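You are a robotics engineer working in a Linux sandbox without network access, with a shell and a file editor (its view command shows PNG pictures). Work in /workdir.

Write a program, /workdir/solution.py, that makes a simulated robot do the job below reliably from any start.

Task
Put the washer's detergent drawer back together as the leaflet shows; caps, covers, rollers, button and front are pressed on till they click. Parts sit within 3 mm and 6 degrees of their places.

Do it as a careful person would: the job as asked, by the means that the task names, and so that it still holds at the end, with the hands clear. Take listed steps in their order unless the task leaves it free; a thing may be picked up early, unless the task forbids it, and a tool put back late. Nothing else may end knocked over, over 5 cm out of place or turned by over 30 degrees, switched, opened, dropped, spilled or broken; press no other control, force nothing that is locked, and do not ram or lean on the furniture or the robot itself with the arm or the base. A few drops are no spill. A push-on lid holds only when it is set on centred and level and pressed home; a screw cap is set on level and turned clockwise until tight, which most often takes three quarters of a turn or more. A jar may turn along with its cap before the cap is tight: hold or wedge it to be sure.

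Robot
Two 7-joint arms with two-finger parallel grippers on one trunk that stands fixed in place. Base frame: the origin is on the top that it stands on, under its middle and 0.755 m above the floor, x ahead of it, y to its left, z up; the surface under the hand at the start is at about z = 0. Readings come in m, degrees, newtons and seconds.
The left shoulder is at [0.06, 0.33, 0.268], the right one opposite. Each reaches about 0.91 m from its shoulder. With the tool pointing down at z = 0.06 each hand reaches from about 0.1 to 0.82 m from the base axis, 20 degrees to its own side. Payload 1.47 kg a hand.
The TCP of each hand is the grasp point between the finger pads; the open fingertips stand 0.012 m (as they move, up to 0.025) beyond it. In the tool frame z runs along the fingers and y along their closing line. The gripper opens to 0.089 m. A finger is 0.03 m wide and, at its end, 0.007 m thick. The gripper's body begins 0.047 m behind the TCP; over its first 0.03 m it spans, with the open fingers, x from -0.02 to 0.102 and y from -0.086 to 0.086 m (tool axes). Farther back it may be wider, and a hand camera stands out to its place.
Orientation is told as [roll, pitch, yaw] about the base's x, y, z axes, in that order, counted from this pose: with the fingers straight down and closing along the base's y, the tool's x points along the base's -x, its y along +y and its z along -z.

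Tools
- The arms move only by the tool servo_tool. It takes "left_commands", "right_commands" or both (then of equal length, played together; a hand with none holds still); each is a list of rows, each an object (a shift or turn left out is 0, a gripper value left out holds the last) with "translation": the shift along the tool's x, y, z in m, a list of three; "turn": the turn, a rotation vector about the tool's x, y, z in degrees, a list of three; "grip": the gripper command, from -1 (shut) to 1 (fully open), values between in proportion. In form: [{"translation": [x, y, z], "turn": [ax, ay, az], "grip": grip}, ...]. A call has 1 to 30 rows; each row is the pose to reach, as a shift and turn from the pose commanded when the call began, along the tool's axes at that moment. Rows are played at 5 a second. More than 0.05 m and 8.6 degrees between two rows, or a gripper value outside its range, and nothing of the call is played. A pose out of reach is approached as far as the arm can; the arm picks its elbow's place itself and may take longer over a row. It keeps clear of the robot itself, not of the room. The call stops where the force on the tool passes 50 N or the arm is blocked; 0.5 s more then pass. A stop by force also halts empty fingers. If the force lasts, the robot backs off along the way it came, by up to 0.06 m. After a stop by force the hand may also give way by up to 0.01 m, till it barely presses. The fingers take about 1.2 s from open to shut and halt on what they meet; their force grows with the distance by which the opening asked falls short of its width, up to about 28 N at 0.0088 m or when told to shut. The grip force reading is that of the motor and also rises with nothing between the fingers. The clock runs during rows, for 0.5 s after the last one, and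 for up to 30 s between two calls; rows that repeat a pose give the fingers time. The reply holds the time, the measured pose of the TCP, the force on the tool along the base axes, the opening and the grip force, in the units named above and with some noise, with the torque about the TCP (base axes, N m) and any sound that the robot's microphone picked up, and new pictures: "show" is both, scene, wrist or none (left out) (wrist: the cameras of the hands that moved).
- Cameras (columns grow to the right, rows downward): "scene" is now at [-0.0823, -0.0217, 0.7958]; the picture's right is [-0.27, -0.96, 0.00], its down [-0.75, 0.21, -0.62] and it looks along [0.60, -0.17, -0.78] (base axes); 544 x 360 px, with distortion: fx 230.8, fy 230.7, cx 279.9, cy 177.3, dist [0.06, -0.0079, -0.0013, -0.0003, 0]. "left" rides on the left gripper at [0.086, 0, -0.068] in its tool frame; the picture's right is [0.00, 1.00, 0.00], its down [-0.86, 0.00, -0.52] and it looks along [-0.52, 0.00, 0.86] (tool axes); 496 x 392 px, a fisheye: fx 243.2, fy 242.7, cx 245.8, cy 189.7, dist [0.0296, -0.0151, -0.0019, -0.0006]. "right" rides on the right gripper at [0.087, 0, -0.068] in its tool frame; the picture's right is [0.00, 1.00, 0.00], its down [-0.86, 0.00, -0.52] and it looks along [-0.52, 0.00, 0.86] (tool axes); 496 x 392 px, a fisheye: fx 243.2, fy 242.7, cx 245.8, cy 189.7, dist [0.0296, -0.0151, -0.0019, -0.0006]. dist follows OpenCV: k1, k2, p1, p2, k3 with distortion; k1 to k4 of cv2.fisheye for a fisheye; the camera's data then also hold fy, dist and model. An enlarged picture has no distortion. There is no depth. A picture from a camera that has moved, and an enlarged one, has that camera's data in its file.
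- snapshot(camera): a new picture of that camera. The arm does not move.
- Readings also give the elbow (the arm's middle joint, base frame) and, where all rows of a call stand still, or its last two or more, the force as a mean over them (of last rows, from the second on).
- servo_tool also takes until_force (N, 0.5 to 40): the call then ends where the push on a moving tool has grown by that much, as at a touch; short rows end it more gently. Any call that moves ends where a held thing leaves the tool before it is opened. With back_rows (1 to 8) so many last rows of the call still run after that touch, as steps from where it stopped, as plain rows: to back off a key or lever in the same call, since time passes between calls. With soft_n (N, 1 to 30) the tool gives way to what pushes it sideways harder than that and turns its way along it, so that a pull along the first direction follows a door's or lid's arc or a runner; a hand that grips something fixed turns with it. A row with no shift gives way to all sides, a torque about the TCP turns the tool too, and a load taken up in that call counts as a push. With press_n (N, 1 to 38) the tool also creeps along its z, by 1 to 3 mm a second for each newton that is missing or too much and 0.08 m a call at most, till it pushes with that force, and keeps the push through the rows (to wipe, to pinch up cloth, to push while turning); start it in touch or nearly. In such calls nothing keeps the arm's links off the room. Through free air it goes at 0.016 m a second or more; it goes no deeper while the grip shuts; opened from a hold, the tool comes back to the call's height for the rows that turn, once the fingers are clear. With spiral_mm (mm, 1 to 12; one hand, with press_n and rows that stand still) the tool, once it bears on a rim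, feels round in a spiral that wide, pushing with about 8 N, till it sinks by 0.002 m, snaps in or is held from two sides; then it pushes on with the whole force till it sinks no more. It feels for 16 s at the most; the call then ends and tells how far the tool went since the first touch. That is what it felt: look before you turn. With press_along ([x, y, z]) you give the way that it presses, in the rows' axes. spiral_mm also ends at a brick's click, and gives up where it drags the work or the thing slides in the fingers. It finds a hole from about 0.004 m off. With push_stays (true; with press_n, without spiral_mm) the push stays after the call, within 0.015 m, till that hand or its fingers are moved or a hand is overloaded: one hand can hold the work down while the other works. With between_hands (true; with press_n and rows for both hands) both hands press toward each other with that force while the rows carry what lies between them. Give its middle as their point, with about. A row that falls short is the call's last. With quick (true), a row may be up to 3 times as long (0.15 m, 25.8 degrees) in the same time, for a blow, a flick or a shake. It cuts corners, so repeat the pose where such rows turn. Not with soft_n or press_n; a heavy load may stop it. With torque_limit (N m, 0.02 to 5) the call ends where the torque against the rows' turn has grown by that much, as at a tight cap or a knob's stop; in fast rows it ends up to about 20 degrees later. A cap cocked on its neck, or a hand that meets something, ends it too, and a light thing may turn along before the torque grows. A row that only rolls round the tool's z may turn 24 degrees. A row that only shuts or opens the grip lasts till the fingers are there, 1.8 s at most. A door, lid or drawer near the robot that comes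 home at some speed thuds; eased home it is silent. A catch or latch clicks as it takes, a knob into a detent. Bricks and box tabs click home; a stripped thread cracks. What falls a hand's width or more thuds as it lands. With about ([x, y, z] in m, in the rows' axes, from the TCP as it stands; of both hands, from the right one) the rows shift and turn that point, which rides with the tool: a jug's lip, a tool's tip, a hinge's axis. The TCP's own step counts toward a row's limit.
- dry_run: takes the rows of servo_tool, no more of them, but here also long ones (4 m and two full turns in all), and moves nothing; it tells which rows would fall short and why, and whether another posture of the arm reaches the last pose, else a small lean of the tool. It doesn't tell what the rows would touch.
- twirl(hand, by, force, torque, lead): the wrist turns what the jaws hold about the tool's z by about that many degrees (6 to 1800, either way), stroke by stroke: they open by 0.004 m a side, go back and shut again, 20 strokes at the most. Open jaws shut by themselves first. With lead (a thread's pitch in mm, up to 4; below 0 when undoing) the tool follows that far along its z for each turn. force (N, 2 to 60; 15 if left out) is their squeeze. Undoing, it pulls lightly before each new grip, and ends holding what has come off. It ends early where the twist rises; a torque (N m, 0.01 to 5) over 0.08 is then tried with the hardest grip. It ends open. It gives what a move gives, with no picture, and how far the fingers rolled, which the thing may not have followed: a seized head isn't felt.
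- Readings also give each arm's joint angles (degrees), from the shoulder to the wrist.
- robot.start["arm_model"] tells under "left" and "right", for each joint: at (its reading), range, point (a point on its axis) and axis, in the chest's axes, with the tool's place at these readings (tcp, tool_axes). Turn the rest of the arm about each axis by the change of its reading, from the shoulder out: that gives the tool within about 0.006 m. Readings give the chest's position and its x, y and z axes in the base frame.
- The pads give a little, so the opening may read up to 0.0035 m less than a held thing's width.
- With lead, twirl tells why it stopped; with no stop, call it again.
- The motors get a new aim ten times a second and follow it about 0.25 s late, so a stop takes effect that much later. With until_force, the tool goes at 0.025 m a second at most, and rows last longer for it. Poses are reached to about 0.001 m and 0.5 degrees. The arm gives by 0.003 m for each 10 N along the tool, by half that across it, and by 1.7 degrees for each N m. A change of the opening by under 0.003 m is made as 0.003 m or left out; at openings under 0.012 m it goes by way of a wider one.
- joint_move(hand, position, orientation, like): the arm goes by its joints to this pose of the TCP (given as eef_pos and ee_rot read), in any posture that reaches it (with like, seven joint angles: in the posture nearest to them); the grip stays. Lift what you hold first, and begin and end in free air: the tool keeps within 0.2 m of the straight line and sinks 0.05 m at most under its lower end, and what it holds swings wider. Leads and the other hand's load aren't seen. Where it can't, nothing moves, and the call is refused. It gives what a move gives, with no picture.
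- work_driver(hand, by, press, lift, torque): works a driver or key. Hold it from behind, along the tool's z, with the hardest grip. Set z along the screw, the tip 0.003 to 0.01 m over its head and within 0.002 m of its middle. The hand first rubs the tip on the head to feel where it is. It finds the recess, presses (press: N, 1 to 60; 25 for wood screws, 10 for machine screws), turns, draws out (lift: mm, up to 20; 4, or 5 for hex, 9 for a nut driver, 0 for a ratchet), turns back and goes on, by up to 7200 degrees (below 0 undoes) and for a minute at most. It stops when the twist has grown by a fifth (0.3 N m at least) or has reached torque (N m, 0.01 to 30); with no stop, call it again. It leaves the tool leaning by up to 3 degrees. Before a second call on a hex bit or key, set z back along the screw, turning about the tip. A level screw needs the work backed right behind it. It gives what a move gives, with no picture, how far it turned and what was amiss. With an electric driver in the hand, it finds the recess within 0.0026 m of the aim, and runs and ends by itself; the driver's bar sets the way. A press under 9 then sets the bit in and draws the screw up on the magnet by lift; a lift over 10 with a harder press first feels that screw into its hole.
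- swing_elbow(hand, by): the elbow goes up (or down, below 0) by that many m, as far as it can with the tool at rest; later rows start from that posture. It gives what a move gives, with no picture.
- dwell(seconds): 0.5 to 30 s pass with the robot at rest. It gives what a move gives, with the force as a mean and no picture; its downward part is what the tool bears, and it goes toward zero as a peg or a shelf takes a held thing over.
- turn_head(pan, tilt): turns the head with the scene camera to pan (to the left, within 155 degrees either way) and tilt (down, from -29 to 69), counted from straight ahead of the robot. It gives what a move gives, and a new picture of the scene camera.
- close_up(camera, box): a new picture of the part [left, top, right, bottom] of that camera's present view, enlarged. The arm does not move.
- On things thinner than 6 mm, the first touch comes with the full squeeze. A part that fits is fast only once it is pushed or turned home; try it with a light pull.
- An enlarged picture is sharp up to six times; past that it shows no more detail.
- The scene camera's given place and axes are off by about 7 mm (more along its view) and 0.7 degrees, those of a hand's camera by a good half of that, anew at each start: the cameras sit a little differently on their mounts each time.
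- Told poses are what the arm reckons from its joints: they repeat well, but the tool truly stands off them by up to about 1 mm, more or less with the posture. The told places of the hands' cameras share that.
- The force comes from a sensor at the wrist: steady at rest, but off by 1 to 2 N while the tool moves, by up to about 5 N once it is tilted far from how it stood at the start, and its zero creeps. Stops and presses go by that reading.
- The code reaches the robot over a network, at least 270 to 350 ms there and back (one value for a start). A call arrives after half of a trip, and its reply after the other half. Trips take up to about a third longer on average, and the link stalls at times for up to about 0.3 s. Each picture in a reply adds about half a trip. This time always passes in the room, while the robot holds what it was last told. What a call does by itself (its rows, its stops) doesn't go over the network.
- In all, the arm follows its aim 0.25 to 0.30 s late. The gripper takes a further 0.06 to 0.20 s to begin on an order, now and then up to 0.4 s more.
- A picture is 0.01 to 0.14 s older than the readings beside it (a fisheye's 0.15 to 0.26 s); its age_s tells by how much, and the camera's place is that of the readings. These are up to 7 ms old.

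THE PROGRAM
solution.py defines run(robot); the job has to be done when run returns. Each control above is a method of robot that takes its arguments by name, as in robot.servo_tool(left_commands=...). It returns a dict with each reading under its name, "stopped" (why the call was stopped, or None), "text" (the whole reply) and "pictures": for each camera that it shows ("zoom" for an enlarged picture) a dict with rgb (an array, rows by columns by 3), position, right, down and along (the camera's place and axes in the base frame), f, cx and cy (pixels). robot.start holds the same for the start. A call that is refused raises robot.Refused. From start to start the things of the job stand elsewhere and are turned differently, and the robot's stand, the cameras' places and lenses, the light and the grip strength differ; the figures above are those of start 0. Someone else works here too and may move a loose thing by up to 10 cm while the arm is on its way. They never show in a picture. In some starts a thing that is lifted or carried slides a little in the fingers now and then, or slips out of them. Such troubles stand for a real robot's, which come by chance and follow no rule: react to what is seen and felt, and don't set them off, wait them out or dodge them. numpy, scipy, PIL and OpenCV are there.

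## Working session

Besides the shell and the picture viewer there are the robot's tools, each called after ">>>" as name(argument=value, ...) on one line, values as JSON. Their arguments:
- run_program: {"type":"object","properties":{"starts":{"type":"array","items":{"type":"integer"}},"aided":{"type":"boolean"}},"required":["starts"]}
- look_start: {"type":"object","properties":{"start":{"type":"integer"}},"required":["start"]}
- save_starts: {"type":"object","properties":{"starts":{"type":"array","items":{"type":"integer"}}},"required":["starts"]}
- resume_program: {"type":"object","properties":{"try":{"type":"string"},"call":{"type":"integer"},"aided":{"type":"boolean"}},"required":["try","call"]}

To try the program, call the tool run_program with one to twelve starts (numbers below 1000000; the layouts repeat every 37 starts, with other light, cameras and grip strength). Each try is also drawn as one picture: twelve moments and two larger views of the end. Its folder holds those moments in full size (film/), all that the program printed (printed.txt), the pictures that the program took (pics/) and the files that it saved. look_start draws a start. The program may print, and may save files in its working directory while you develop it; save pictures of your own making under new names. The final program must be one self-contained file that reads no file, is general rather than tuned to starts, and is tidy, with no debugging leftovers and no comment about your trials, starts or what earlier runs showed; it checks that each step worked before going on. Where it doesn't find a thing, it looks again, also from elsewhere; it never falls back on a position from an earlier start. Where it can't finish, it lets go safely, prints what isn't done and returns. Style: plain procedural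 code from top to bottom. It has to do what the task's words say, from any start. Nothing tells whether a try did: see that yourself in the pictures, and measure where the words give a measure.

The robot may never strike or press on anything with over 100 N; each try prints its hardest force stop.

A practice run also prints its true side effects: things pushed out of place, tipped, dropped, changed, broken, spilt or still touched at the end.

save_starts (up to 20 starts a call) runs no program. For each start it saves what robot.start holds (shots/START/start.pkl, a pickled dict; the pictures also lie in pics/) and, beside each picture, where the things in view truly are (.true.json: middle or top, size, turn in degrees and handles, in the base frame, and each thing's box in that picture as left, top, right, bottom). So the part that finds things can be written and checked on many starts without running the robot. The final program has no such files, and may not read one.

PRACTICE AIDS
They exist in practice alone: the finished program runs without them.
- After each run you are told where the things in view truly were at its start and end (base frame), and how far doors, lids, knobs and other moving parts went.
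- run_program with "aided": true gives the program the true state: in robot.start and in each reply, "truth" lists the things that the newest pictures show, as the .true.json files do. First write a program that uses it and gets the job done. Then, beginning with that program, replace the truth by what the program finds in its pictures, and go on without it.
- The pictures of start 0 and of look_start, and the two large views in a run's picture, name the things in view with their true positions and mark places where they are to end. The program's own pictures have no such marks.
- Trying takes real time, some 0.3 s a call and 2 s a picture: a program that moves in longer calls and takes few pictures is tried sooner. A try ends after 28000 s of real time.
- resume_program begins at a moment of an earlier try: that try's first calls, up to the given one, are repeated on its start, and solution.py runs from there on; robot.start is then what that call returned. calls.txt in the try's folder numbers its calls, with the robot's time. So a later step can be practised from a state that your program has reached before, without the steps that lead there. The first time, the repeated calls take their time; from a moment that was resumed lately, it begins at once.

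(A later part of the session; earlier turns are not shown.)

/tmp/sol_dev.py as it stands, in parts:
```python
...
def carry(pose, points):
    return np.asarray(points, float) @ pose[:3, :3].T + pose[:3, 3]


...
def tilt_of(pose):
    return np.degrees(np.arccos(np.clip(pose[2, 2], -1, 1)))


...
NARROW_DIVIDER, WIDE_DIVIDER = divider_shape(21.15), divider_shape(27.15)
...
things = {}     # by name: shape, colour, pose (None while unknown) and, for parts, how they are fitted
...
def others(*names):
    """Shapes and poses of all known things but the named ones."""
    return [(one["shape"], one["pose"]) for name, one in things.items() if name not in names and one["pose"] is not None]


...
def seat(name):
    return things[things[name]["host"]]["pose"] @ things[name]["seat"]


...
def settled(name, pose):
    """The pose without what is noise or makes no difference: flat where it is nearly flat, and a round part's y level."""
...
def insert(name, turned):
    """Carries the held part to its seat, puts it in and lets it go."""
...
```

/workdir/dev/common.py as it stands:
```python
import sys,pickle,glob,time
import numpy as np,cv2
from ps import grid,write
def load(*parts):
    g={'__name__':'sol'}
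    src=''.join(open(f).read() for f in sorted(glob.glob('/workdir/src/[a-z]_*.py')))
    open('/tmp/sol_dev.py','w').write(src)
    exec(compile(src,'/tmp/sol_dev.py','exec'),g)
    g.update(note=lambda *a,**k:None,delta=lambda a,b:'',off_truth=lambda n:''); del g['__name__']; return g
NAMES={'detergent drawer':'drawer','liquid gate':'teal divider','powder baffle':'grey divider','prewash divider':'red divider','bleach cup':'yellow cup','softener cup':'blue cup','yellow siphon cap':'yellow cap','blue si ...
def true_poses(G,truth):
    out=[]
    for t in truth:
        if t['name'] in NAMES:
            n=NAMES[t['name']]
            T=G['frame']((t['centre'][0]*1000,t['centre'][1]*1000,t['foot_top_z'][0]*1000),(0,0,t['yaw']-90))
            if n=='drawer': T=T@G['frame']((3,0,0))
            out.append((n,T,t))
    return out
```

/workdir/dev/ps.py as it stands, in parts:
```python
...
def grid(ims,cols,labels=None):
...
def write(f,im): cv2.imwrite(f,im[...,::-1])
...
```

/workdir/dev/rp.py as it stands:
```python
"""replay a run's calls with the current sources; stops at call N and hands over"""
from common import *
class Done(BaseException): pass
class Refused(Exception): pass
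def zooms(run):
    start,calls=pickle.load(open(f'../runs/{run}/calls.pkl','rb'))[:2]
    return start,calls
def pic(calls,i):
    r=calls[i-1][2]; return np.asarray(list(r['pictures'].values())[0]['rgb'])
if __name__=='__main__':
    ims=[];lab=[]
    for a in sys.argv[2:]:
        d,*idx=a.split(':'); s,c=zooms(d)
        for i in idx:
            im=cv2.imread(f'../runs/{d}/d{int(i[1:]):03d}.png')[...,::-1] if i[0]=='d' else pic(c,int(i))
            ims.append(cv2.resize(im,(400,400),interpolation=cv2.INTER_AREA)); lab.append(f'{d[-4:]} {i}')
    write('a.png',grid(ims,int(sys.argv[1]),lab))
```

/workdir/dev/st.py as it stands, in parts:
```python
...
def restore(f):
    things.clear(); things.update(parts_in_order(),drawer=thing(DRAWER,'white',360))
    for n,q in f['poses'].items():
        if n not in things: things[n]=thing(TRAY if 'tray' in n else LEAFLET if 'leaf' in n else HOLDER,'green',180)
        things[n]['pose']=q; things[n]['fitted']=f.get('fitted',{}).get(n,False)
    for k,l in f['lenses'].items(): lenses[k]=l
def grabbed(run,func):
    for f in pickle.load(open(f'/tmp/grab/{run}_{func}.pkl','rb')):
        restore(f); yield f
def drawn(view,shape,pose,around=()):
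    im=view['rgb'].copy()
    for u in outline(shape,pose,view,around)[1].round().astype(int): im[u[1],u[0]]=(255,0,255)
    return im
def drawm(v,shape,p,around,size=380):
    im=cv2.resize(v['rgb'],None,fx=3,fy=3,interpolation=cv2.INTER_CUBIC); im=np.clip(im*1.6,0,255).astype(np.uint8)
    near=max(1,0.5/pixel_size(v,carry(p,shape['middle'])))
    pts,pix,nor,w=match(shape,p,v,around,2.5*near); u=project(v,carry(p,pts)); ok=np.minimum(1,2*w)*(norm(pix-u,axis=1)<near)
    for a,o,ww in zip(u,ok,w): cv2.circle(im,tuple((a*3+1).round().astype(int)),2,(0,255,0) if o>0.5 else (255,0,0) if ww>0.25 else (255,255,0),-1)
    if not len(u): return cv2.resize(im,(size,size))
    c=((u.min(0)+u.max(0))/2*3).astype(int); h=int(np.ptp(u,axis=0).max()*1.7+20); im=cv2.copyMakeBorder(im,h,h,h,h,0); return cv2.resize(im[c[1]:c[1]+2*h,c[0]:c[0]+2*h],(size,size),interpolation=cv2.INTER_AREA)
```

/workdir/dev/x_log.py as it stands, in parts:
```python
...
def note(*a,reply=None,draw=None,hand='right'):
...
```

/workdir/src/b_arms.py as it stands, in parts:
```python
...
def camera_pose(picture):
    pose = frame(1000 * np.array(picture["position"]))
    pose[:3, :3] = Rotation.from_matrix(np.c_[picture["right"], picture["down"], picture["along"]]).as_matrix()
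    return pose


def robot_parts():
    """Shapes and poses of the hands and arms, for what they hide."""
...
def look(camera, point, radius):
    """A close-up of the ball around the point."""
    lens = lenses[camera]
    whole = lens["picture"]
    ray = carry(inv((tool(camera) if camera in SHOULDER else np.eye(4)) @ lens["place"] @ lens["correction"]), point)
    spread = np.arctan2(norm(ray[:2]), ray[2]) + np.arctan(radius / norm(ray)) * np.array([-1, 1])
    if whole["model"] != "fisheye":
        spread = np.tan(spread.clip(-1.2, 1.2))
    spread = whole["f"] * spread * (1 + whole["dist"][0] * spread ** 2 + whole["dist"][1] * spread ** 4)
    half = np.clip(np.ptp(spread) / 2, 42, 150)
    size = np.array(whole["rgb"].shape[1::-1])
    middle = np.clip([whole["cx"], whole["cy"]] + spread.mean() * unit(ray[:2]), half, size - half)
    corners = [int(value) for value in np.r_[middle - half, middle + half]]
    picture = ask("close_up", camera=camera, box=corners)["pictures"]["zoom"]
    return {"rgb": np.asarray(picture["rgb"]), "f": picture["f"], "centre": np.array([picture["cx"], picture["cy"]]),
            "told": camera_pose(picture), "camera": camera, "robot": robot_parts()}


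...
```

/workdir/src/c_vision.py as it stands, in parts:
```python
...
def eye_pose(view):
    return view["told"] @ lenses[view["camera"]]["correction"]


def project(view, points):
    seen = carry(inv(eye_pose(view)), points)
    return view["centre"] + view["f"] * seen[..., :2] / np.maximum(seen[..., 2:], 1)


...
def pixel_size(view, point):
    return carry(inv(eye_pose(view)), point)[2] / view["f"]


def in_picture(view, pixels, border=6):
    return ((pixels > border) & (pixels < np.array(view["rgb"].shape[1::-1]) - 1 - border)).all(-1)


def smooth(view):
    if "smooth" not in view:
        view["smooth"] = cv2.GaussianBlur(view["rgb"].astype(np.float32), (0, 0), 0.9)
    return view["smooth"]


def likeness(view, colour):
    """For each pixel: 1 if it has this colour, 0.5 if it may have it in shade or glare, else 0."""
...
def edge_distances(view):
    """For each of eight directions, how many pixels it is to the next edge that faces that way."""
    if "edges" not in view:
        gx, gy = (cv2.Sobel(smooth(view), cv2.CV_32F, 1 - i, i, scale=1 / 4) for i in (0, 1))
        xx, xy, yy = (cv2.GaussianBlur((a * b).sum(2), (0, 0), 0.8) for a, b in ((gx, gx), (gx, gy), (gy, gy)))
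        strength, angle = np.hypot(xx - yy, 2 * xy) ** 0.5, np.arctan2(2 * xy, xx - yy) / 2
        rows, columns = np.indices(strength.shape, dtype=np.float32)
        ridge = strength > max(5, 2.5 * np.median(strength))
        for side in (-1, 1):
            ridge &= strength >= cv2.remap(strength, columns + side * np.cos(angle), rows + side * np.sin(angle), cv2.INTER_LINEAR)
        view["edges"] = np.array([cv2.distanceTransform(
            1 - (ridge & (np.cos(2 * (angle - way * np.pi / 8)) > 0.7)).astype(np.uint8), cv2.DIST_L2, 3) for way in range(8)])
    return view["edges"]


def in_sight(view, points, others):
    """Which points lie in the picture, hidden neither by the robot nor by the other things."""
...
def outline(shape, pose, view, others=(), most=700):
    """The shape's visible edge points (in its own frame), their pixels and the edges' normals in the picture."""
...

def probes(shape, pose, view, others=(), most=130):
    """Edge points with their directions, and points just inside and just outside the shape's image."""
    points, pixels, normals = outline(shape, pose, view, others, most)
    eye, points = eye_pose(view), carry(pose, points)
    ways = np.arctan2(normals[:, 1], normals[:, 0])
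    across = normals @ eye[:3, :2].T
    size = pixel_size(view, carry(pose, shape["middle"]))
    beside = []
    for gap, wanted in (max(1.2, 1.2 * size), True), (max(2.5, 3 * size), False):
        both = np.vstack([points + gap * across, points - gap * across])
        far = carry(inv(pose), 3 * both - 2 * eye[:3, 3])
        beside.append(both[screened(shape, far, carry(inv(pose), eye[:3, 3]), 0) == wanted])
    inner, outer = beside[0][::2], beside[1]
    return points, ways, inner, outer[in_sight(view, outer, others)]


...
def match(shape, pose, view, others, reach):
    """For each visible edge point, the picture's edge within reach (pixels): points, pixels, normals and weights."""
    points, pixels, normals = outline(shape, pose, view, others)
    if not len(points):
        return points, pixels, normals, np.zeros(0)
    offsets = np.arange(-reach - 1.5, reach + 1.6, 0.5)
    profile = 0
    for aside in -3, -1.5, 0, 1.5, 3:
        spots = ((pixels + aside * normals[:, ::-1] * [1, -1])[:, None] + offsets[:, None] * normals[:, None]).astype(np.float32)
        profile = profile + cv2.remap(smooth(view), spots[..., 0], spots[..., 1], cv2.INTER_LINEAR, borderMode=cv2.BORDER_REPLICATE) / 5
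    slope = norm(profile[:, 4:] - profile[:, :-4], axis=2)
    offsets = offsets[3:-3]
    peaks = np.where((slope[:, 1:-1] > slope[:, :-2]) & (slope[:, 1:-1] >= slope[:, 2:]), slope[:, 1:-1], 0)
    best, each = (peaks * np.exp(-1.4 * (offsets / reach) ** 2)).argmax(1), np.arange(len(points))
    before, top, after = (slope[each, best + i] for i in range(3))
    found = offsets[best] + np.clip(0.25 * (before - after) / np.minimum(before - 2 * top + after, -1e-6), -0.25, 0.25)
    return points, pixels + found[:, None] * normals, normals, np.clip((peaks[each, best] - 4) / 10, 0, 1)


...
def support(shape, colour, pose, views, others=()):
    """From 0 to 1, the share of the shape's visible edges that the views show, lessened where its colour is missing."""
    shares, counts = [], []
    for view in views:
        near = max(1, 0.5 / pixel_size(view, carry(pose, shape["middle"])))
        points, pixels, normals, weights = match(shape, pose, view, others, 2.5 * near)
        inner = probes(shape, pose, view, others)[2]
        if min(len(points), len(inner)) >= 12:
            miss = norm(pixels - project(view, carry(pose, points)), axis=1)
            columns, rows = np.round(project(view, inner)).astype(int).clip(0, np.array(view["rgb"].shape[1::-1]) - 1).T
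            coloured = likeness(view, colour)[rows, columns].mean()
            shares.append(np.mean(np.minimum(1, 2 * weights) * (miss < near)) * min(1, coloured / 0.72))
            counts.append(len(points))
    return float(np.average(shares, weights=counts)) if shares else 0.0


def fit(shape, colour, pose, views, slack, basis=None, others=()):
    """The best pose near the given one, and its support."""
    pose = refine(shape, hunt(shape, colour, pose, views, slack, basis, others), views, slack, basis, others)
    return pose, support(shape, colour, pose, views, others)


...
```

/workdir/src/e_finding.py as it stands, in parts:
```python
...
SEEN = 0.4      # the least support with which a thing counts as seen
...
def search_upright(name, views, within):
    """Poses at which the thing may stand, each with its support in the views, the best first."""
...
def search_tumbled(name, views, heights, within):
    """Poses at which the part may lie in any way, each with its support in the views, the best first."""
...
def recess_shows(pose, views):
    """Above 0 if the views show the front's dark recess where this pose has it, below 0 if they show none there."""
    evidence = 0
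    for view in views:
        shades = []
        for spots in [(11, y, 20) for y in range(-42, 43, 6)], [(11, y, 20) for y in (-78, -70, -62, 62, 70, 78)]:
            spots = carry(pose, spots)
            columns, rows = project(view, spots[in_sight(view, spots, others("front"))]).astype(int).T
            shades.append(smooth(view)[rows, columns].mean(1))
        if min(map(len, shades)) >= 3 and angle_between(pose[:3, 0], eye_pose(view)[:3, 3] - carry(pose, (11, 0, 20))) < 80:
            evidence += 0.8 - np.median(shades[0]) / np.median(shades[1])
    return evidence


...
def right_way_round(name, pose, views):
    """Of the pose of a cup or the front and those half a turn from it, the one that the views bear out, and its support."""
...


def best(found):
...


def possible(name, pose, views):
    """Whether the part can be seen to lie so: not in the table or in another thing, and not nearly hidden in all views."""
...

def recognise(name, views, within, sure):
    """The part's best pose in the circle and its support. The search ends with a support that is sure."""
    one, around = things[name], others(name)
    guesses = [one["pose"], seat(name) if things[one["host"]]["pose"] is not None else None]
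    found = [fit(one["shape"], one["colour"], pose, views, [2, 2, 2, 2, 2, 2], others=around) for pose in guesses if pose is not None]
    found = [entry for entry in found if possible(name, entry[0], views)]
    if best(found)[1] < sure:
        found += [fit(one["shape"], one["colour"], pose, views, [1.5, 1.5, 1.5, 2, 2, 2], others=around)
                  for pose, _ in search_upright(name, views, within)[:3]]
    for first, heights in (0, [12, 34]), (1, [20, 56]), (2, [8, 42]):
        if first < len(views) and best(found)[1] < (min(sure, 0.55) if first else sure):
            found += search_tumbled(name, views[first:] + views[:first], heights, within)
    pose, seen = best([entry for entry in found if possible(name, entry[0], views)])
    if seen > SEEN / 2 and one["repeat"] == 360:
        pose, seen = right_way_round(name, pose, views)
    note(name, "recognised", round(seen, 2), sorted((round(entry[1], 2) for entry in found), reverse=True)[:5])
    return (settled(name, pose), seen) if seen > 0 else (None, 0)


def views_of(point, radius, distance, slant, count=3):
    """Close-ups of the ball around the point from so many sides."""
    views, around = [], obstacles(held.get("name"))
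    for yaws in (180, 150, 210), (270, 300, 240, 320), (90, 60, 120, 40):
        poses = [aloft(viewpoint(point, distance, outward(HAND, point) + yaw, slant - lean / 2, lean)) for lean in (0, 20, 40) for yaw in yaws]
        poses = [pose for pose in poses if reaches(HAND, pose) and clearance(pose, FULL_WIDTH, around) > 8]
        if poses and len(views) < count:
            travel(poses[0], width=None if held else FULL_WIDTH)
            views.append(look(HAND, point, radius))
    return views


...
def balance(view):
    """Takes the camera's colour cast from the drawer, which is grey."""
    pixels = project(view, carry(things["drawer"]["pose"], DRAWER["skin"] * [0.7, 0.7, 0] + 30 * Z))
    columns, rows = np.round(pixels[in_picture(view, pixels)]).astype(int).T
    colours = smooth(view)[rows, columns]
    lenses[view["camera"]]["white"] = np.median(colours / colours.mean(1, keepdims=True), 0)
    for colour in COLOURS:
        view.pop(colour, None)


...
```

```bash
cd /workdir; grep -n "front" runs/026_start22/log.txt | grep -v press | cut -c1-220; echo; for s in 23 26; do grep -n -B3 -A14 "MISHAP blue cover" runs/026_start$s/log.txt | cut -c1-200; echo; done
```

```text
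40:72 216 front 0.98 off [-1.7, -0.7, 0.0] yaw -0.6 tilt 0
78:115 324 front recognised 0.71 [0.7]
285:457 989 front plan True 0
286:461 996 front seen 0.89 [0.2 -0.2 -1.3 -0.2 -0.2 -0.3] off [-0.6, -0.6, 0.0] yaw 0.6 tilt 0 [ 488. -499.   75.   -0.   -0.    0.  263.] 22 <d46>
287:464 1004 front down False False [-0.2 0.0 -0.1 0.1 -0.0 -0.1]
288:465 1006 front gripped 22.0 [-0.2  0.1 -0.2]
292:472 1015 front in hand [0.84, 0.84] [0.2 -0.5 1.2 0.2 -0.2 -0.1] <d47>
293:475 1023 front enter [0. 0. 0.] [0.3 0.2 -5.1 -0.2 0.1 -0.1] [-0.3 -0.1 -1.2]
294:476 1026 front in 0 [0.3 0.6 -0.1 0.1 -0.1 0.1] [-1.1 -0.5  2.1]
295:481 1035 front touch True 1.1
302:488 1044 front after 0.73 [2.8 -0.4 -7.0 0.0 0.3 -0.4] off [0.1, -1.1, -7.8] yaw -0.9 tilt 0 <d48>
303:488 1044 MISHAP front it isn't seen in its place [ 664. -205.  125.]
305:499 1065 front recognised 0.72 [0.72, 0.72, 0.71, 0.71, 0.71]
306:499 1065 front inspected [ 700. -209.   20.] 0.72 off [-0.3, -1.0, -1.0] yaw -0.5 tilt 0 <d49>
309:502 1089 front after 0.9 [1.7 0.0 -4.0 0.1 -0.9 0.2] off [-0.1, -0.9, -4.5] yaw -0.3 tilt 0 <d50>
310:502 1089 MISHAP front it isn't seen in its place [ 669. -229.  143.]
312:513 1112 front recognised 0.7 [0.7, 0.7, 0.7, 0.7, 0.7]
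313:513 1112 front inspected [ 700. -209.   20.] 0.7 off [-0.4, -1.2, -0.9] yaw -0.6 tilt 0 <d51>
316:516 1135 front after 0.9 [1.4 -0.0 -4.0 -0.0 -0.8 0.2] off [-0.2, -1.1, -4.6] yaw -0.4 tilt 0 <d52>
317:516 1135 MISHAP front it isn't seen in its place [ 668. -229.  142.]
319:527 1157 front recognised 0.7 [0.71, 0.71, 0.7, 0.7, 0.7]
320:527 1157 front inspected [ 700. -209.   20.] 0.7 off [-0.4, -1.1, -0.9] yaw -0.5 tilt 0 <d53>
323:530 1178 front after 0.9 [1.3 -0.1 -3.6 -0.4 -0.8 0.2] off [-0.2, -1.1, -4.2] yaw -0.4 tilt 0 <d54>
337:537 1195 front looked over 0.79 [-0.1 -0.0 -0.4 -0.3 0.0 0.0] off [0.1, -1.1, -4.2] yaw -0.4 tilt 0

147-241 477 drawer 0.66 [3.7 0.3 -0.2 -0.2 0.1 -0.6]
148-242 477 head 0.85 [0.0 0.0 0.0 0.0 -0.0 0.0]
149-242 477 blue cover after 0.54 [-3.6 2.4 3.7 0.6 0.6 0.1] off [-0.5, 0.5, 2.4] yaw -0.7 tilt 0 <d28>
150:242 477 MISHAP blue cover it isn't seen in its place [ 572. -202.  126.]
151-246 484 drawer 0.87 [-0.3 0.2 0.3 -0.0 -0.1 0.1]
152-253 498 blue cover recognised 0.78 [0.78, 0.71, 0.4, 0.37, 0.35]
153-253 498 blue cover inspected [ 607. -203.   20.] 0.78 off [0.3, -1.7, 0.2] yaw 0.3 tilt 0 <d29>
154-255 515 drawer 0.86 [-0.2 -0.2 0.0 0.1 -0.1 -0.1]
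155-256 515 head 0.83 [0.0 0.0 0.0 -0.0 0.0 -0.0]
156-256 515 blue cover after 0.79 [-1.9 -0.1 1.3 0.2 0.2 0.7] off [0.1, -2.1, 0.6] yaw 0.0 tilt 0 <d30>
157-256 515 yellow cover plan True 0
158-260 522 yellow cover seen 0.87 [0.8 -0.9 -0.6 0.1 -0.4 0.1] off [1.0, -2.5, 0.0] yaw -0.1 tilt 0 [578. -38.  40.  -0.   0.   0. 180.] 4 <d31>
159-263 530 yellow cover down False False [0.1 -0.1 -0.2 0.0 0.0 0.0]
160-264 532 yellow cover gripped 4.0 [ 0.6 -0.6  0.5]
161-267 538 drawer 0.71 [0.3 0.1 0.1 0.1 0.0 0.0]
162-270 540 drawer 0.61 [-0.2 0.2 0.1 0.0 0.1 0.0]
163-270 540 yellow cup 0.57 [-1.3 0.5 -0.9 0.3 -0.1 -0.4]
164-271 540 head 0.87 [0.0 0.0 0.0 0.0 -0.0 0.0]

183-288 645 drawer 0.74 [2.6 0.1 -0.0 -0.2 -0.1 -0.1]
184-289 645 head 0.8 [-0.0 0.0 0.0 0.0 -0.0 -0.0]
185-289 645 blue cover after 0.62 [-2.2 1.9 2.8 0.1 -0.5 179.5] off [-0.2, 2.0, 2.3] yaw 0.2 tilt 0 <d29>
186:289 645 MISHAP blue cover it isn't seen in its place [ 603. -119.  125.]
187-293 652 drawer 0.89 [-1.0 0.1 -0.2 0.0 -0.0 -0.0]
188-300 666 blue cover recognised 0.62 [0.62, 0.61, 0.37, 0.35, 0.34]
189-300 666 blue cover inspected [ 639. -119.   20.] 0.62 off [-0.2, 0.2, 1.3] yaw 0.7 tilt 0 <d30>
190-302 683 drawer 0.93 [-0.1 0.3 0.1 0.1 -0.1 -0.1]
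191-303 683 head 0.77 [0.0 0.0 0.0 -0.1 -0.0 0.0]
192-303 683 blue cover after 0.66 [-1.1 0.6 0.6 0.2 1.0 179.8] off [-0.4, 0.9, 0.2] yaw 0.4 tilt 0 <d31>
193-303 683 yellow cover plan True 0
194-307 690 yellow cover seen 0.82 [0.6 -0.2 -0.1 -0.2 -0.6 -0.2] off [-0.2, -0.2, 0.0] yaw 0.2 tilt 0 [628.  64.  41.   0.   1.  -0. 180.] 4 <d32>
195-310 697 yellow cover down False False [0.3 0.2 0.3 -0.2 0.0 -0.2]
196-311 700 yellow cover gripped 4.1 [ 0.3 -0.5  0.5]
197-314 706 drawer 0.7 [-0.1 -0.3 0.2 0.1 0.1 0.1]
198-317 708 drawer 0.62 [-0.0 -0.0 0.3 0.1 0.1 -0.0]
199-317 708 yellow cup 0.55 [1.2 0.0 -0.3 -0.1 0.1 -0.6]
200-318 708 head 0.81 [0.0 -0.0 0.0 0.0 0.0 -0.0]
```

```bash
cd /workdir; sed -n 41,50p runs/026_start17/log.txt | cut -c1-200; cd dev; python3 rp.py 4 026_start17:d9:d10:d11:d17 026_start22:d48:d50 026_start23:d28 026_start26:d29
```

```text
61 152 MISHAP grey divider stopped in row 7 (right hand): the held thing left the tool; the commanded pose is now the measured one [ 526. -513.  131.]
65 159 drawer 0.85 [-0.2 -0.3 0.2 -0.0 -0.1 -0.0]
72 175 teal divider recognised 0.83 [0.83]
72 175 left roller recognised 0.9 [0.9]
72 175 right roller recognised 0.93 [0.93]
72 175 front recognised 0.89 [0.89]
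72 175 grey divider recognised 0.27 [0.8, 0.4, 0.37, 0.35, 0.34]
72 175 grey divider inspected [ 526. -513.   20.] 0.27 ? <d9>
76 200 grey divider recognised 0.61 [0.61]
83 215 grey divider recognised 0.55 [0.84, 0.55, 0.5, 0.36, 0.35]
```

View /workdir/dev/a.png

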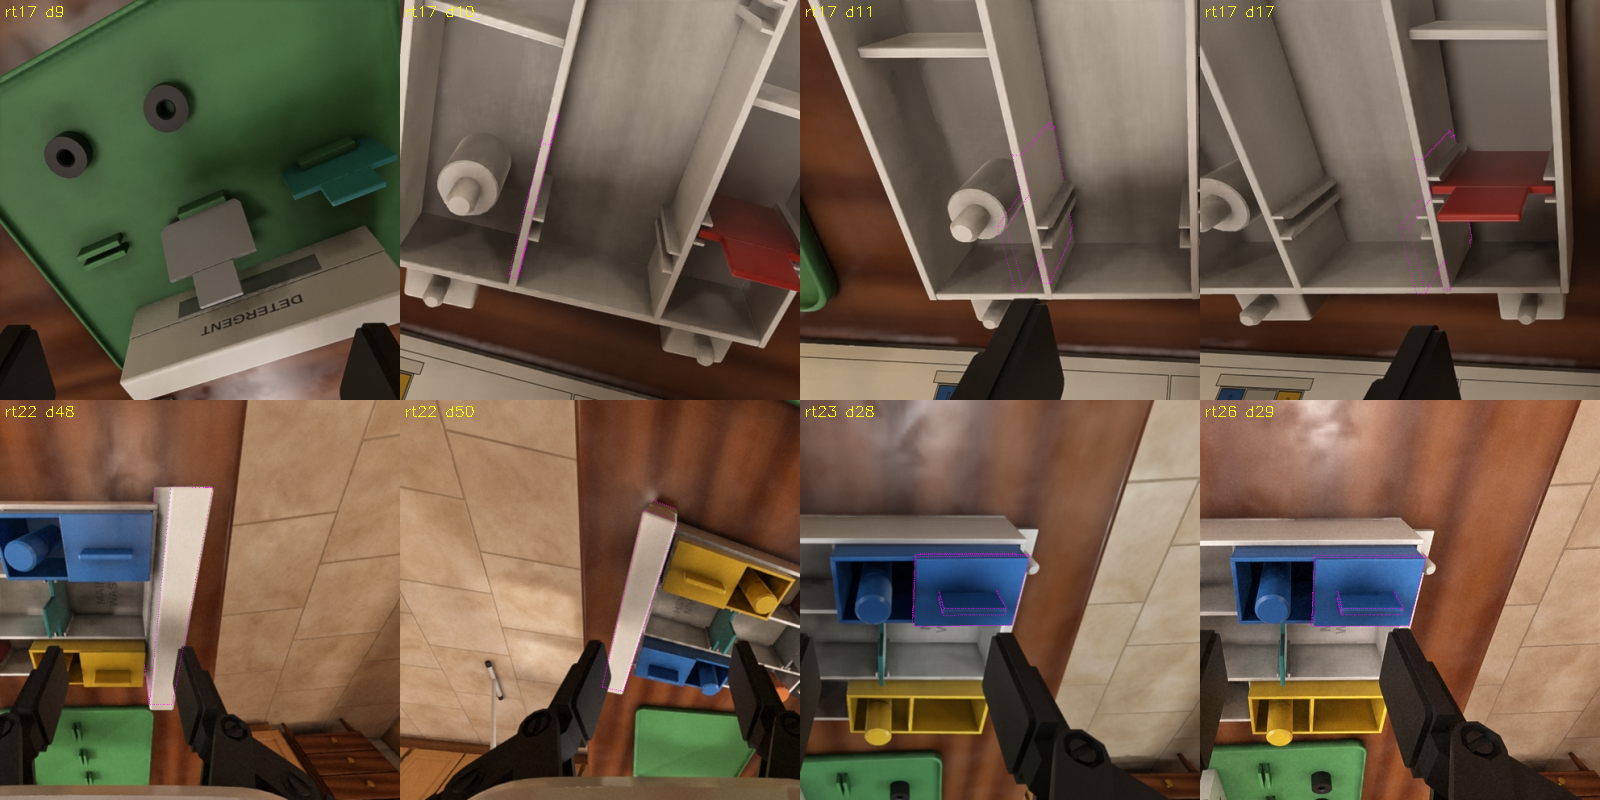

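```bash
cd /workdir/dev; time python3 grab.py 026_start17 recognise 130
cat > /tmp/q.py <<'E'
import sys,os; sys.path.insert(0,'/workdir/dev'); os.chdir('/workdir/dev')
from st import *
for f in grabbed('026_start17','recognise'):
    name,views,within,sure=f['args']
    if name!='grey divider' or f['call']!=72: continue
    ims=[];lab=[]
    for first,h in (0,[12,34]),(1,[20,56]),(2,[8,42]):
        t0=time.time(); F=search_tumbled(name, views[first:] + views[:first], h, within)
        print(first,round(time.time()-t0,1),[(round(s,2),possible(name,p,views),carry(p,WIDE_DIVIDER['middle']).round().tolist(),round(tilt_of(p))) for p,s in F[:3]])
        ims+=[drawm(v,WIDE_DIVIDER,F[0][0],others(name)) if 0 else cv2.resize(drawn(v,WIDE_DIVIDER,F[0][0],others(name)),(450,450)) for v in views]
    write('a.png',grid(ims,3,['']*len(ims)))
E
python3 /tmp/q.py
```

```text
grey divider: stopped in row 7 (right hand): the held thing left the tool; the commanded pose is now the measured one
grey divider: the fingers haven't got it properly
grey divider: the fingers haven't got it properly
10 [(72, 'teal divider'), (72, 'left roller'), (72, 'right roller'), (72, 'front'), (72, 'grey divider'), (76, 'grey divider'), (83, 'grey divider'), (104, 'grey divider'), (125, 'grey divider'), (129, 'grey divider')]
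0 12.2 [(0.8, np.False_, [454.0, -553.0, -19.0], 147), (0.4, np.False_, [466.0, -575.0, -4.0], 95), (0.37, np.False_, [464.0, -546.0, -4.0], 35)]
1 13.2 [(0.9, np.False_, [458.0, -575.0, -21.0], 154), (0.51, np.False_, [461.0, -573.0, -11.0], 56), (0.44, True, [488.0, -480.0, 55.0], 70)]
2 13.2 [(0.83, True, [511.0, -511.0, 40.0], 32), (0.46, False, [470.0, -521.0, 50.0], 95), (0.43, np.False_, [465.0, -474.0, -7.0], 53)]
real	2m0.844s
user	1m57.423s
sys	0m2.614s
```

View /workdir/dev/a.png

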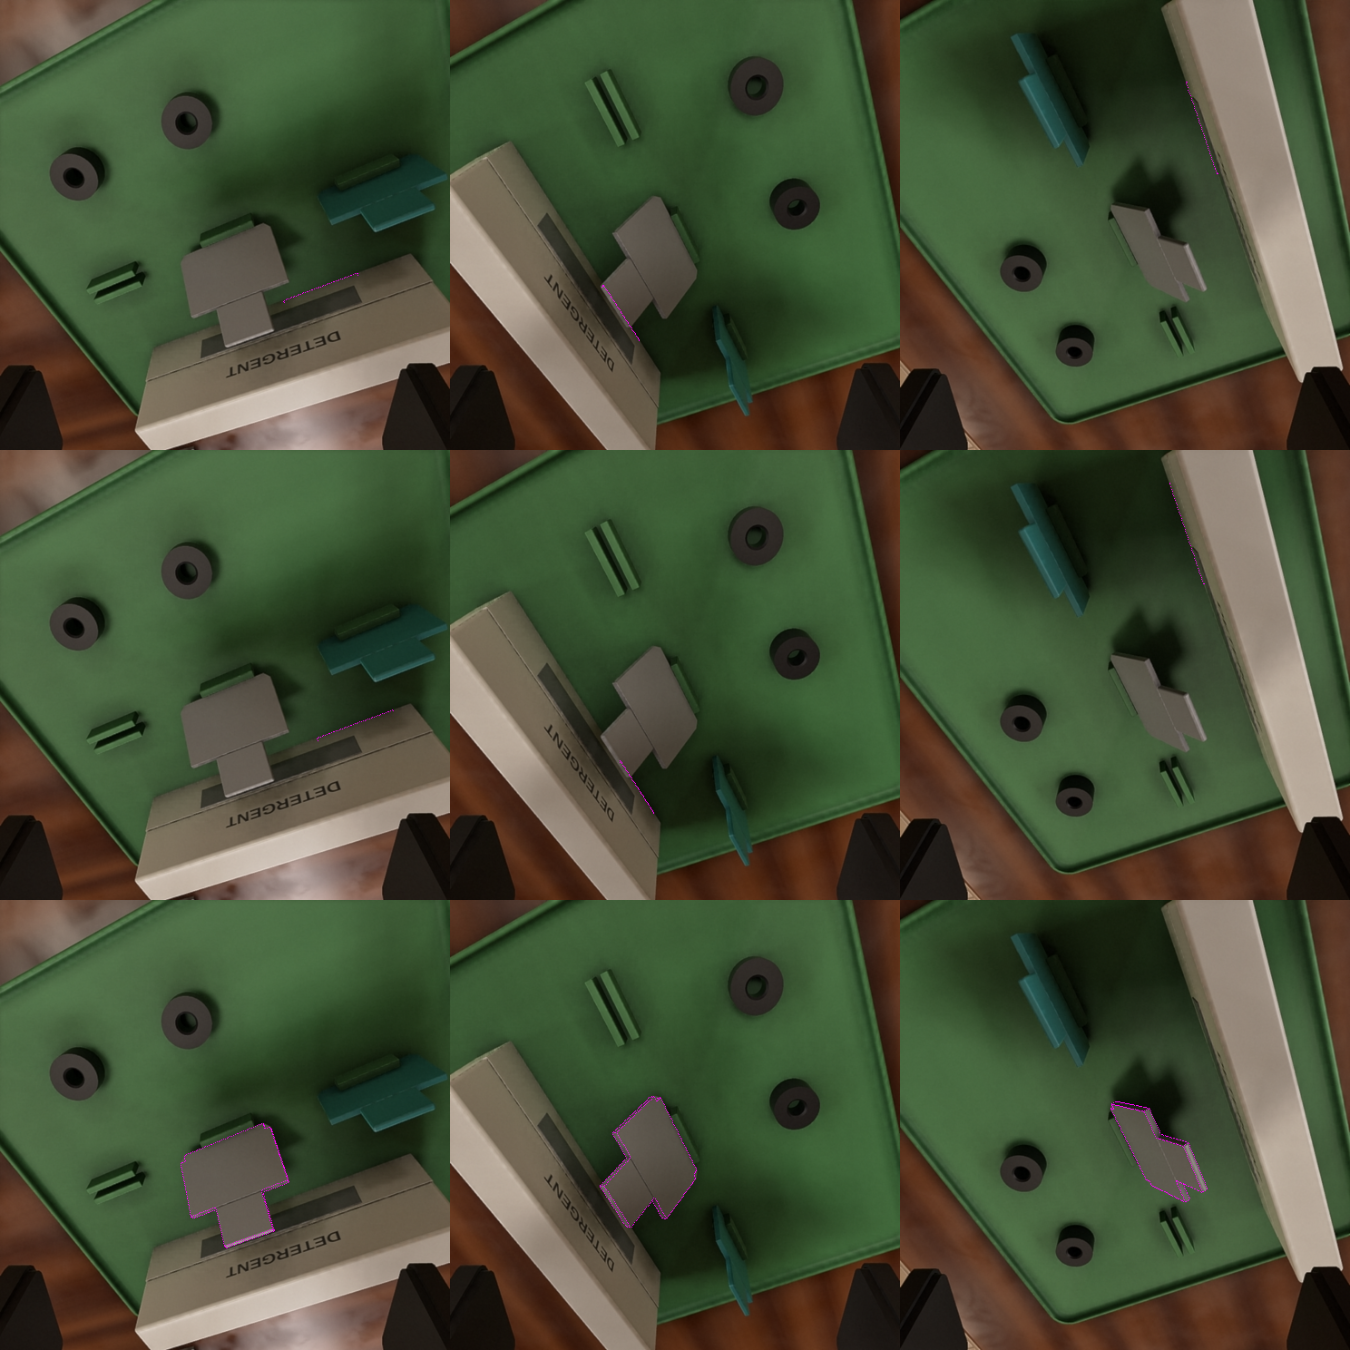

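```bash
cd /workdir; sed -n 296,312p runs/026_start22/log.txt | cut -c1-150; grep -n -A42 -m1 "left roller plan" runs/026_start26/log.txt | grep -v " head \| drawer " | cut -c1-200; grep -n -A12 -m1 "left roller plan" runs/026_start20/log.txt | cut -c1-200;  grep -n -A12 -m1 "yellow cover plan" runs/026_start30/log.txt | cut -c1-200
```

```text
482 1037 front press [ 0.1 -0.7  4. ] [-0.6 -0.2 -0.1] 0
483 1039 front press [ 0.5 -0.5  7.3] [-0.9 -0.5 -0.2] 0
484 TEXT heard: snap
484 1040 front press [ 1.  -0.3 10.4] [-0.4 -0.5 -1.2] 1
487 1044 drawer 0.82 [-2.1 0.3 -0.3 -0.1 -0.0 0.0]
488 1044 head 0.82 [0.0 0.0 0.0 -0.1 0.0 0.0]
488 1044 front after 0.73 [2.8 -0.4 -7.0 0.0 0.3 -0.4] off [0.1, -1.1, -7.8] yaw -0.9 tilt 0 <d48>
488 1044 MISHAP front it isn't seen in its place [ 664. -205.  125.]
492 1051 drawer 0.89 [2.2 -0.4 -0.0 0.1 0.0 -0.1]
499 1065 front recognised 0.72 [0.72, 0.72, 0.71, 0.71, 0.71]
499 1065 front inspected [ 700. -209.   20.] 0.72 off [-0.3, -1.0, -1.0] yaw -0.5 tilt 0 <d49>
501 1089 drawer 0.64 [-0.6 0.4 0.4 0.2 0.1 0.1]
502 1089 head 0.84 [0.0 -0.0 0.0 0.1 -0.0 -0.0]
502 1089 front after 0.9 [1.7 0.0 -4.0 0.1 -0.9 0.2] off [-0.1, -0.9, -4.5] yaw -0.3 tilt 0 <d50>
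502 1089 MISHAP front it isn't seen in its place [ 669. -229.  143.]
506 1098 drawer 0.91 [0.5 -0.6 -0.4 0.1 0.1 -0.1]
513 1112 front recognised 0.7 [0.7, 0.7, 0.7, 0.7, 0.7]
236:371 807 left roller plan True 0
237-375 816 left roller seen 0.92 [1.2 -0.6 1.3 0.2 -0.0 -3.8] off [-0.3, 0.9, 0.0] yaw 0.0 tilt 0 [ 614. -407.   33.    0.   -0.    0.  176.] 24 <d38>
238-378 823 left roller down False False [0.0 0.5 0.2 0.1 -0.0 -0.1]
239-379 825 left roller gripped 23.9 [ 0.1 -0.3  1. ]
243-386 834 left roller in hand [0.82, 0.83] [-0.4 0.7 -1.1 -0.0 0.0 0.0] <d39>
244-386 834 MISHAP left roller it has slid too far in the fingers [ 455. -108.   83.]
245-390 846 left roller set down True [-0.4 -0.7 -1.1 -0.1 0.1 0.0] [523.  95.  31.   0.   0.  -0. 210.] 0
247-401 867 left roller recognised 0.74 [0.74, 0.74, 0.74, 0.74, 0.74]
248-401 867 left roller inspected [525.  97.  20.] 0.74 off [0.2, 0.4, 0.0] yaw -64.6 tilt 0 <d40>
249-401 867 left roller plan True 0
250-405 886 left roller seen 0.97 [-0.0 0.4 1.1 0.1 -0.1 -3.2] off [0.2, 0.4, 0.0] yaw -64.6 tilt 0 [523.  94.  33.   0.   0.  -0. 221.] 24 <d41>
251-408 893 left roller down False False [-0.1 -0.1 0.1 0.1 -0.2 -0.1]
252-409 895 left roller gripped 23.7 [ 0.  -0.5  1.1]
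256-416 902 left roller in hand [0.82, 0.82] [0.3 0.7 -1.3 -0.0 -0.0 -0.1] <d42>
257-416 902 MISHAP left roller it has slid too far in the fingers [ 455. -107.   83.]
258-420 915 left roller set down True [0.3 0.3 -0.9 -0.0 -0.0 0.1] [527.  97.  31.   0.   0.  -0. 195.] 0
260-431 936 left roller recognised 0.85 [0.85, 0.85, 0.85, 0.84, 0.84]
261-431 936 left roller inspected [532.  97.  20.] 0.85 off [1.0, -0.0, 0.0] yaw 72.3 tilt 0 <d43>
262-431 936 left roller plan True 0
263-435 954 left roller seen 0.97 [0.3 -0.5 0.5 -0.1 0.1 2.6] off [1.0, -0.0, 0.0] yaw 72.3 tilt 0 [528.  94.  32.   0.   0.  -0. 217.] 24 <d44>
264-438 961 left roller down False False [0.1 -0.1 0.4 -0.0 -0.0 0.2]
265-439 964 left roller gripped 23.9 [ 0.3 -0.3  1.3]
269-446 972 left roller in hand [0.84, 0.84] [0.5 0.5 -0.7 0.0 -0.1 0.0] <d45>
270-448 978 left roller enter [0. 0. 0.] [0.2 0.2 -4.5 0.2 0.2 -0.1] [ 0.3 -0.4  0.8]
271-449 980 left roller in 0 [0.4 -0.5 -2.2 0.2 -0.2 0.1] [ 0.1 -0.4  1.4]
272-454 989 left roller touch True 1.4
273-455 990 left roller press [-0.1  0.   6.4] [-0.2  0.1 -0.2] 0
274-456 992 left roller press [-0.4  0.7 14.2] [ 0.   0.2 -0.3] 0
275-457 994 left roller press [ 0.2  0.2 19.5] [ 0.   0.1 -0.4] 0
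276-458 TEXT heard: snap
277-458 996 left roller press [ 0.4  0.5 23.7] [ 0.1 -0.1 -1.3] 1
203:323 589 left roller plan True 0
204-327 598 left roller seen 0.96 [-0.5 -0.8 0.7 -0.0 0.0 -1.0] off [-0.4, -0.6, 0.0] yaw 14.0 tilt 0 [ 586. -467.   32.   -0.    0.    0.  164.] 24 <d36>
205-330 605 left roller down False False [0.8 -0.4 -0.6 0.0 0.0 0.2]
206-331 607 left roller gripped 19.3 [0.3 0.7 0.8]
207-333 610 MISHAP left roller the fingers haven't got it properly [ 587. -467.   52.]
208-337 616 drawer 0.87 [0.3 0.3 0.3 0.1 0.0 -0.1]
209-344 630 right roller recognised 0.96 [0.96]
210-344 630 left roller recognised 0.85 [0.96, 0.85, 0.03, 0.0]
211-344 630 left roller inspected [ 590. -468.   20.] 0.85 off [-0.8, -1.3, 0.0] yaw 4.1 tilt 0 <d37>
212-344 630 left roller plan True 0
213-348 640 left roller seen 0.89 [0.4 -0.2 1.0 -0.2 0.1 -1.8] off [-0.8, -1.3, 0.0] yaw 4.1 tilt 0 [ 547. -525.   33.   -0.    0.    0.  162.] 24 <d38>
214-351 646 left roller down False False [0.1 0.4 -0.3 0.3 -0.0 -0.1]
215-352 648 left roller gripped 23.2 [0.2 0.4 0.9]
151:242 460 yellow cover plan True 0
152-246 467 yellow cover seen 0.42 [-1.0 1.5 -0.7 0.4 0.6 0.1] off [-9.5, -53.7, 0.0] yaw -3.1 tilt 0 [577.  15.  40.   0.   1.  -0. 180.] 4 <d29>
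153-249 474 yellow cover down False False [0.3 -0.5 -0.1 0.0 -0.1 0.0]
154-250 476 yellow cover gripped 0.0 [ 0.2 -0.3  0.3]
155-252 479 MISHAP yellow cover the fingers haven't got it properly [577.  15.  61.]
156-256 486 drawer 0.84 [-0.2 0.7 0.2 0.1 -0.1 0.1]
157-263 500 yellow cover recognised 0.77 [0.77, 0.77, 0.76, 0.76, 0.75]
158-263 500 yellow cover inspected [577.  15.  20.] 0.77 off [-0.4, 0.6, 0.0] yaw -0.1 tilt 0 <d30>
159-263 500 yellow cover plan True 0
160-267 525 yellow cover seen 0.84 [-0.1 -0.1 0.1 0.2 0.2 -0.1] off [-0.4, 0.6, 0.0] yaw -0.1 tilt 0 [587.  67.  41.   0.   0.  -0. 183.] 4 <d31>
161-270 532 yellow cover down False False [0.2 -0.1 -0.0 0.3 0.1 0.1]
162-271 534 yellow cover gripped 4.0 [ 0.2 -0.1  0.1]
163-274 541 drawer 0.65 [-0.0 0.1 -0.0 0.1 0.2 0.0]
```

```bash
cd /workdir; python3 - <<'E'
p='src/c_vision.py'; s=open(p).read()
s=s.replace('''        ridge = strength > max(5, 2.5 * np.median(strength))
''','''        ridge = (strength > max(5, 2.5 * np.median(strength))) & (view["unknown"] > 0)
''')
s=s.replace('''    return points, pixels + found[:, None] * normals, normals, np.clip((peaks[each, best] - 4) / 10, 0, 1)
''','''    pixels = pixels + found[:, None] * normals
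    return points, pixels, normals, np.clip((peaks[each, best] - 4) / 10, 0, 1) * values_at(view["unknown"], pixels)
''')
s=s.replace('''def smooth(view):''','''def values_at(picture, pixels):
    columns, rows = np.round(pixels).astype(int).clip(0, np.array(picture.shape[1::-1]) - 1).T
    return picture[rows, columns]


def smooth(view):''')
s=s.replace('''            columns, rows = np.round(project(view, inner)).astype(int).clip(0, np.array(view["rgb"].shape[1::-1]) - 1).T
            coloured = likeness(view, colour)[rows, columns].mean()
''','''            coloured = values_at(likeness(view, colour), project(view, inner)).mean()
''')
s=s.replace('''def probes(''','''def without(view, known):
    """The view with the edges of the known things struck out, so that nothing else is matched to them."""
    unknown = np.ones_like(view["unknown"])
    for i, (shape, pose) in enumerate(known):
        points, pixels, _ = outline(shape, pose, view, known[:i] + known[i + 1:], len(shape["points"]))
        for pixel, size in zip(np.round(pixels).astype(int).tolist(), pixel_size(view, carry(pose, points))):
            cv2.circle(unknown, pixel, max(2, round(1.3 / size)), 0, -1)
    return dict({key: value for key, value in view.items() if key != "edges"}, unknown=unknown)


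def probes(''')
s=s.replace('''    return carry(inv(eye_pose(view)), point)[2] / view["f"]''','''    return carry(inv(eye_pose(view)), point)[..., 2] / view["f"]''')
open(p,'w').write(s)
p='src/b_arms.py'; s=open(p).read()
s=s.replace('''    return {"rgb": np.asarray(picture["rgb"]), "f": picture["f"], "centre": np.array([picture["cx"], picture["cy"]]),
            "told": camera_pose(picture), "camera": camera, "robot": robot_parts()}''','''    rgb = np.asarray(picture["rgb"])
    return {"rgb": rgb, "f": picture["f"], "centre": np.array([picture["cx"], picture["cy"]]), "told": camera_pose(picture),
            "camera": camera, "robot": robot_parts(), "unknown": np.ones(rgb.shape[:2], np.uint8)}''')
open(p,'w').write(s)
p='src/e_finding.py'; s=open(p).read()
old=s[s.index('def recognise('):s.index('def views_of(')]
new='''def recognise(name, views, within, sure):
    """The part's best pose in the circle and its support. The search ends with a support that is sure."""
    one, around, found = things[name], others(name), []

    def consider(entries):
        found.extend(entry for entry in entries if possible(name, entry[0], views))

    guesses = [one["pose"], seat(name) if things[one["host"]]["pose"] is not None else None]
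    consider(fit(one["shape"], one["colour"], pose, views, [2, 2, 2, 2, 2, 2], others=around) for pose in guesses if pose is not None)
    if best(found)[1] < sure:
        rest = [without(view, around) for view in views]
        consider(fit(one["shape"], one["colour"], pose, rest, [1.5, 1.5, 1.5, 2, 2, 2], others=around)
                 for pose, _ in search_upright(name, rest, within)[:3])
        for first, heights in (0, [12, 34]), (1, [20, 50]), (2, [8, 42]):
            if first < len(views) and best(found)[1] < (min(sure, 0.6) if first else sure):
                consider(search_tumbled(name, rest[first:] + rest[:first], heights, within))
    pose, seen = best(found)
    if seen > SEEN / 2 and one["repeat"] == 360:
        pose, seen = right_way_round(name, pose, views)
    note(name, "recognised", round(seen, 2), sorted((round(entry[1], 2) for entry in found), reverse=True)[:5])
    return (settled(name, pose), seen) if seen > 0 else (None, 0)


'''
s=s.replace(old,new)
s=s.replace('''            columns, rows = project(view, spots[in_sight(view, spots, others("front"))]).astype(int).T
            shades.append(smooth(view)[rows, columns].mean(1))
''','''            shades.append(values_at(smooth(view), project(view, spots[in_sight(view, spots, others("front"))])).mean(1))
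''')
s=s.replace('''    columns, rows = np.round(pixels[in_picture(view, pixels)]).astype(int).T
    colours = smooth(view)[rows, columns]
''','''    colours = values_at(smooth(view), pixels[in_picture(view, pixels)])
''')
open(p,'w').write(s)
p='dev/st.py'; s=open(p).read()
s=s.replace('''        restore(f); yield f''','''        restore(f); fix(f['args']); yield f
def fix(a):
    if isinstance(a,dict) and 'rgb' in a: a.setdefault('unknown',np.ones(a['rgb'].shape[:2],np.uint8))
    elif isinstance(a,(list,tuple)):
        for x in a: fix(x)
    return a''')
open(p,'w').write(s)
E
cat > /tmp/q.py <<'E'
import sys,os; sys.path.insert(0,'/workdir/dev'); os.chdir('/workdir/dev')
from st import *
ims=[]
for f in grabbed('026_start17','recognise'):
    name,views,within,sure=f['args']
    if name!='grey divider': continue
    t0=time.time(); rest=[without(v,others(name)) for v in views]; print(f['call'],round(time.time()-t0,1))
    for first,h in (0,[12,34]),(1,[20,50]),(2,[8,42]):
        if first>=len(views): continue
        t0=time.time(); F=search_tumbled(name, rest[first:] + rest[:first], h, within)
        F=[e for e in F if possible(name,e[0],views)]
        print('  ',first,round(time.time()-t0,1),[(round(s,2),carry(p,WIDE_DIVIDER['middle']).round().astype(int).tolist(),round(tilt_of(p))) for p,s in F[:2]])
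    print('   up',[(round(s,2),possible(name,p,views)) for p,s in search_upright(name,rest,within)[:3]], 'seat',fit(WIDE_DIVIDER,'grey',seat(name),views,[2]*6,others=others(name))[1])
    im=rest[0]['rgb'].copy(); im[rest[0]['unknown']==0]//=2; ims.append(cv2.resize(im,(450,450)))
write('a.png',grid(ims,3,['']*len(ims)))
E
python3 /tmp/q.py
```

```text
72 0.4
   0 13.3 [(0.25, [494, -510, 24], 92), (0.23, [504, -511, 41], 32)]
   1 12.3 [(0.39, [480, -520, 55], 148), (0.36, [481, -527, 58], 29)]
   2 12.7 [(0.74, [511, -511, 40], 32)]
   up [(np.float64(0.22), True), (np.float64(0.21), True), (np.float64(0.21), True)] seat 0.0
76 0.2
   0 26.5 [(0.43, [715, -452, 25], 14), (0.41, [715, -465, 25], 167)]
   1 29.0 [(0.64, [387, -337, 47], 41), (0.63, [385, -333, 45], 101)]
   up [(np.float64(0.66), True), (np.float64(0.49), True), (np.float64(0.42), True)] seat 0.6128532290458679
83 0.2
   0 13.3 [(0.22, [488, -204, 37], 15), (0.21, [490, -204, 34], 138)]
   1 13.6 [(0.31, [508, -197, 28], 92), (0.23, [497, -180, 57], 140)]
   2 12.8 [(0.26, [503, -175, 33], 52), (0.25, [504, -177, 39], 136)]
   up [(np.float64(0.21), True), (np.float64(0.12), True), (np.float64(0.1), True)] seat 0.29172632593056824
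104 0.3
   0 13.7 [(0.33, [500, -149, 28], 171), (0.33, [505, -149, 31], 89)]
   1 14.5 [(0.33, [502, -195, 26], 143), (0.32, [547, -192, 26], 97)]
   2 13.7 [(0.35, [539, -169, 40], 28), (0.33, [508, -172, 42], 145)]
   up [(np.float64(0.19), True), (np.float64(0.19), True), (np.float64(0.15), True)] seat 0.29329534025916715
125 0.4
   0 13.9 [(0.32, [505, -148, 31], 86), (0.31, [500, -149, 27], 9)]
   1 14.8 [(0.32, [551, -190, 29], 40), (0.32, [552, -190, 29], 77)]
   2 13.6 [(0.33, [538, -169, 39], 29), (0.32, [509, -172, 41], 147)]
   up [(np.float64(0.19), True), (np.float64(0.19), True), (np.float64(0.17), True)] seat 0.256570994813426
129 0.4
   0 18.4 []
   1 21.2 [(0.62, [373, -136, 54], 11), (0.56, [337, -319, 32], 13)]
   up [(np.float64(0.47), True), (np.float64(0.38), True), (np.float64(0.36), True)] seat 0.5172860357215849
```

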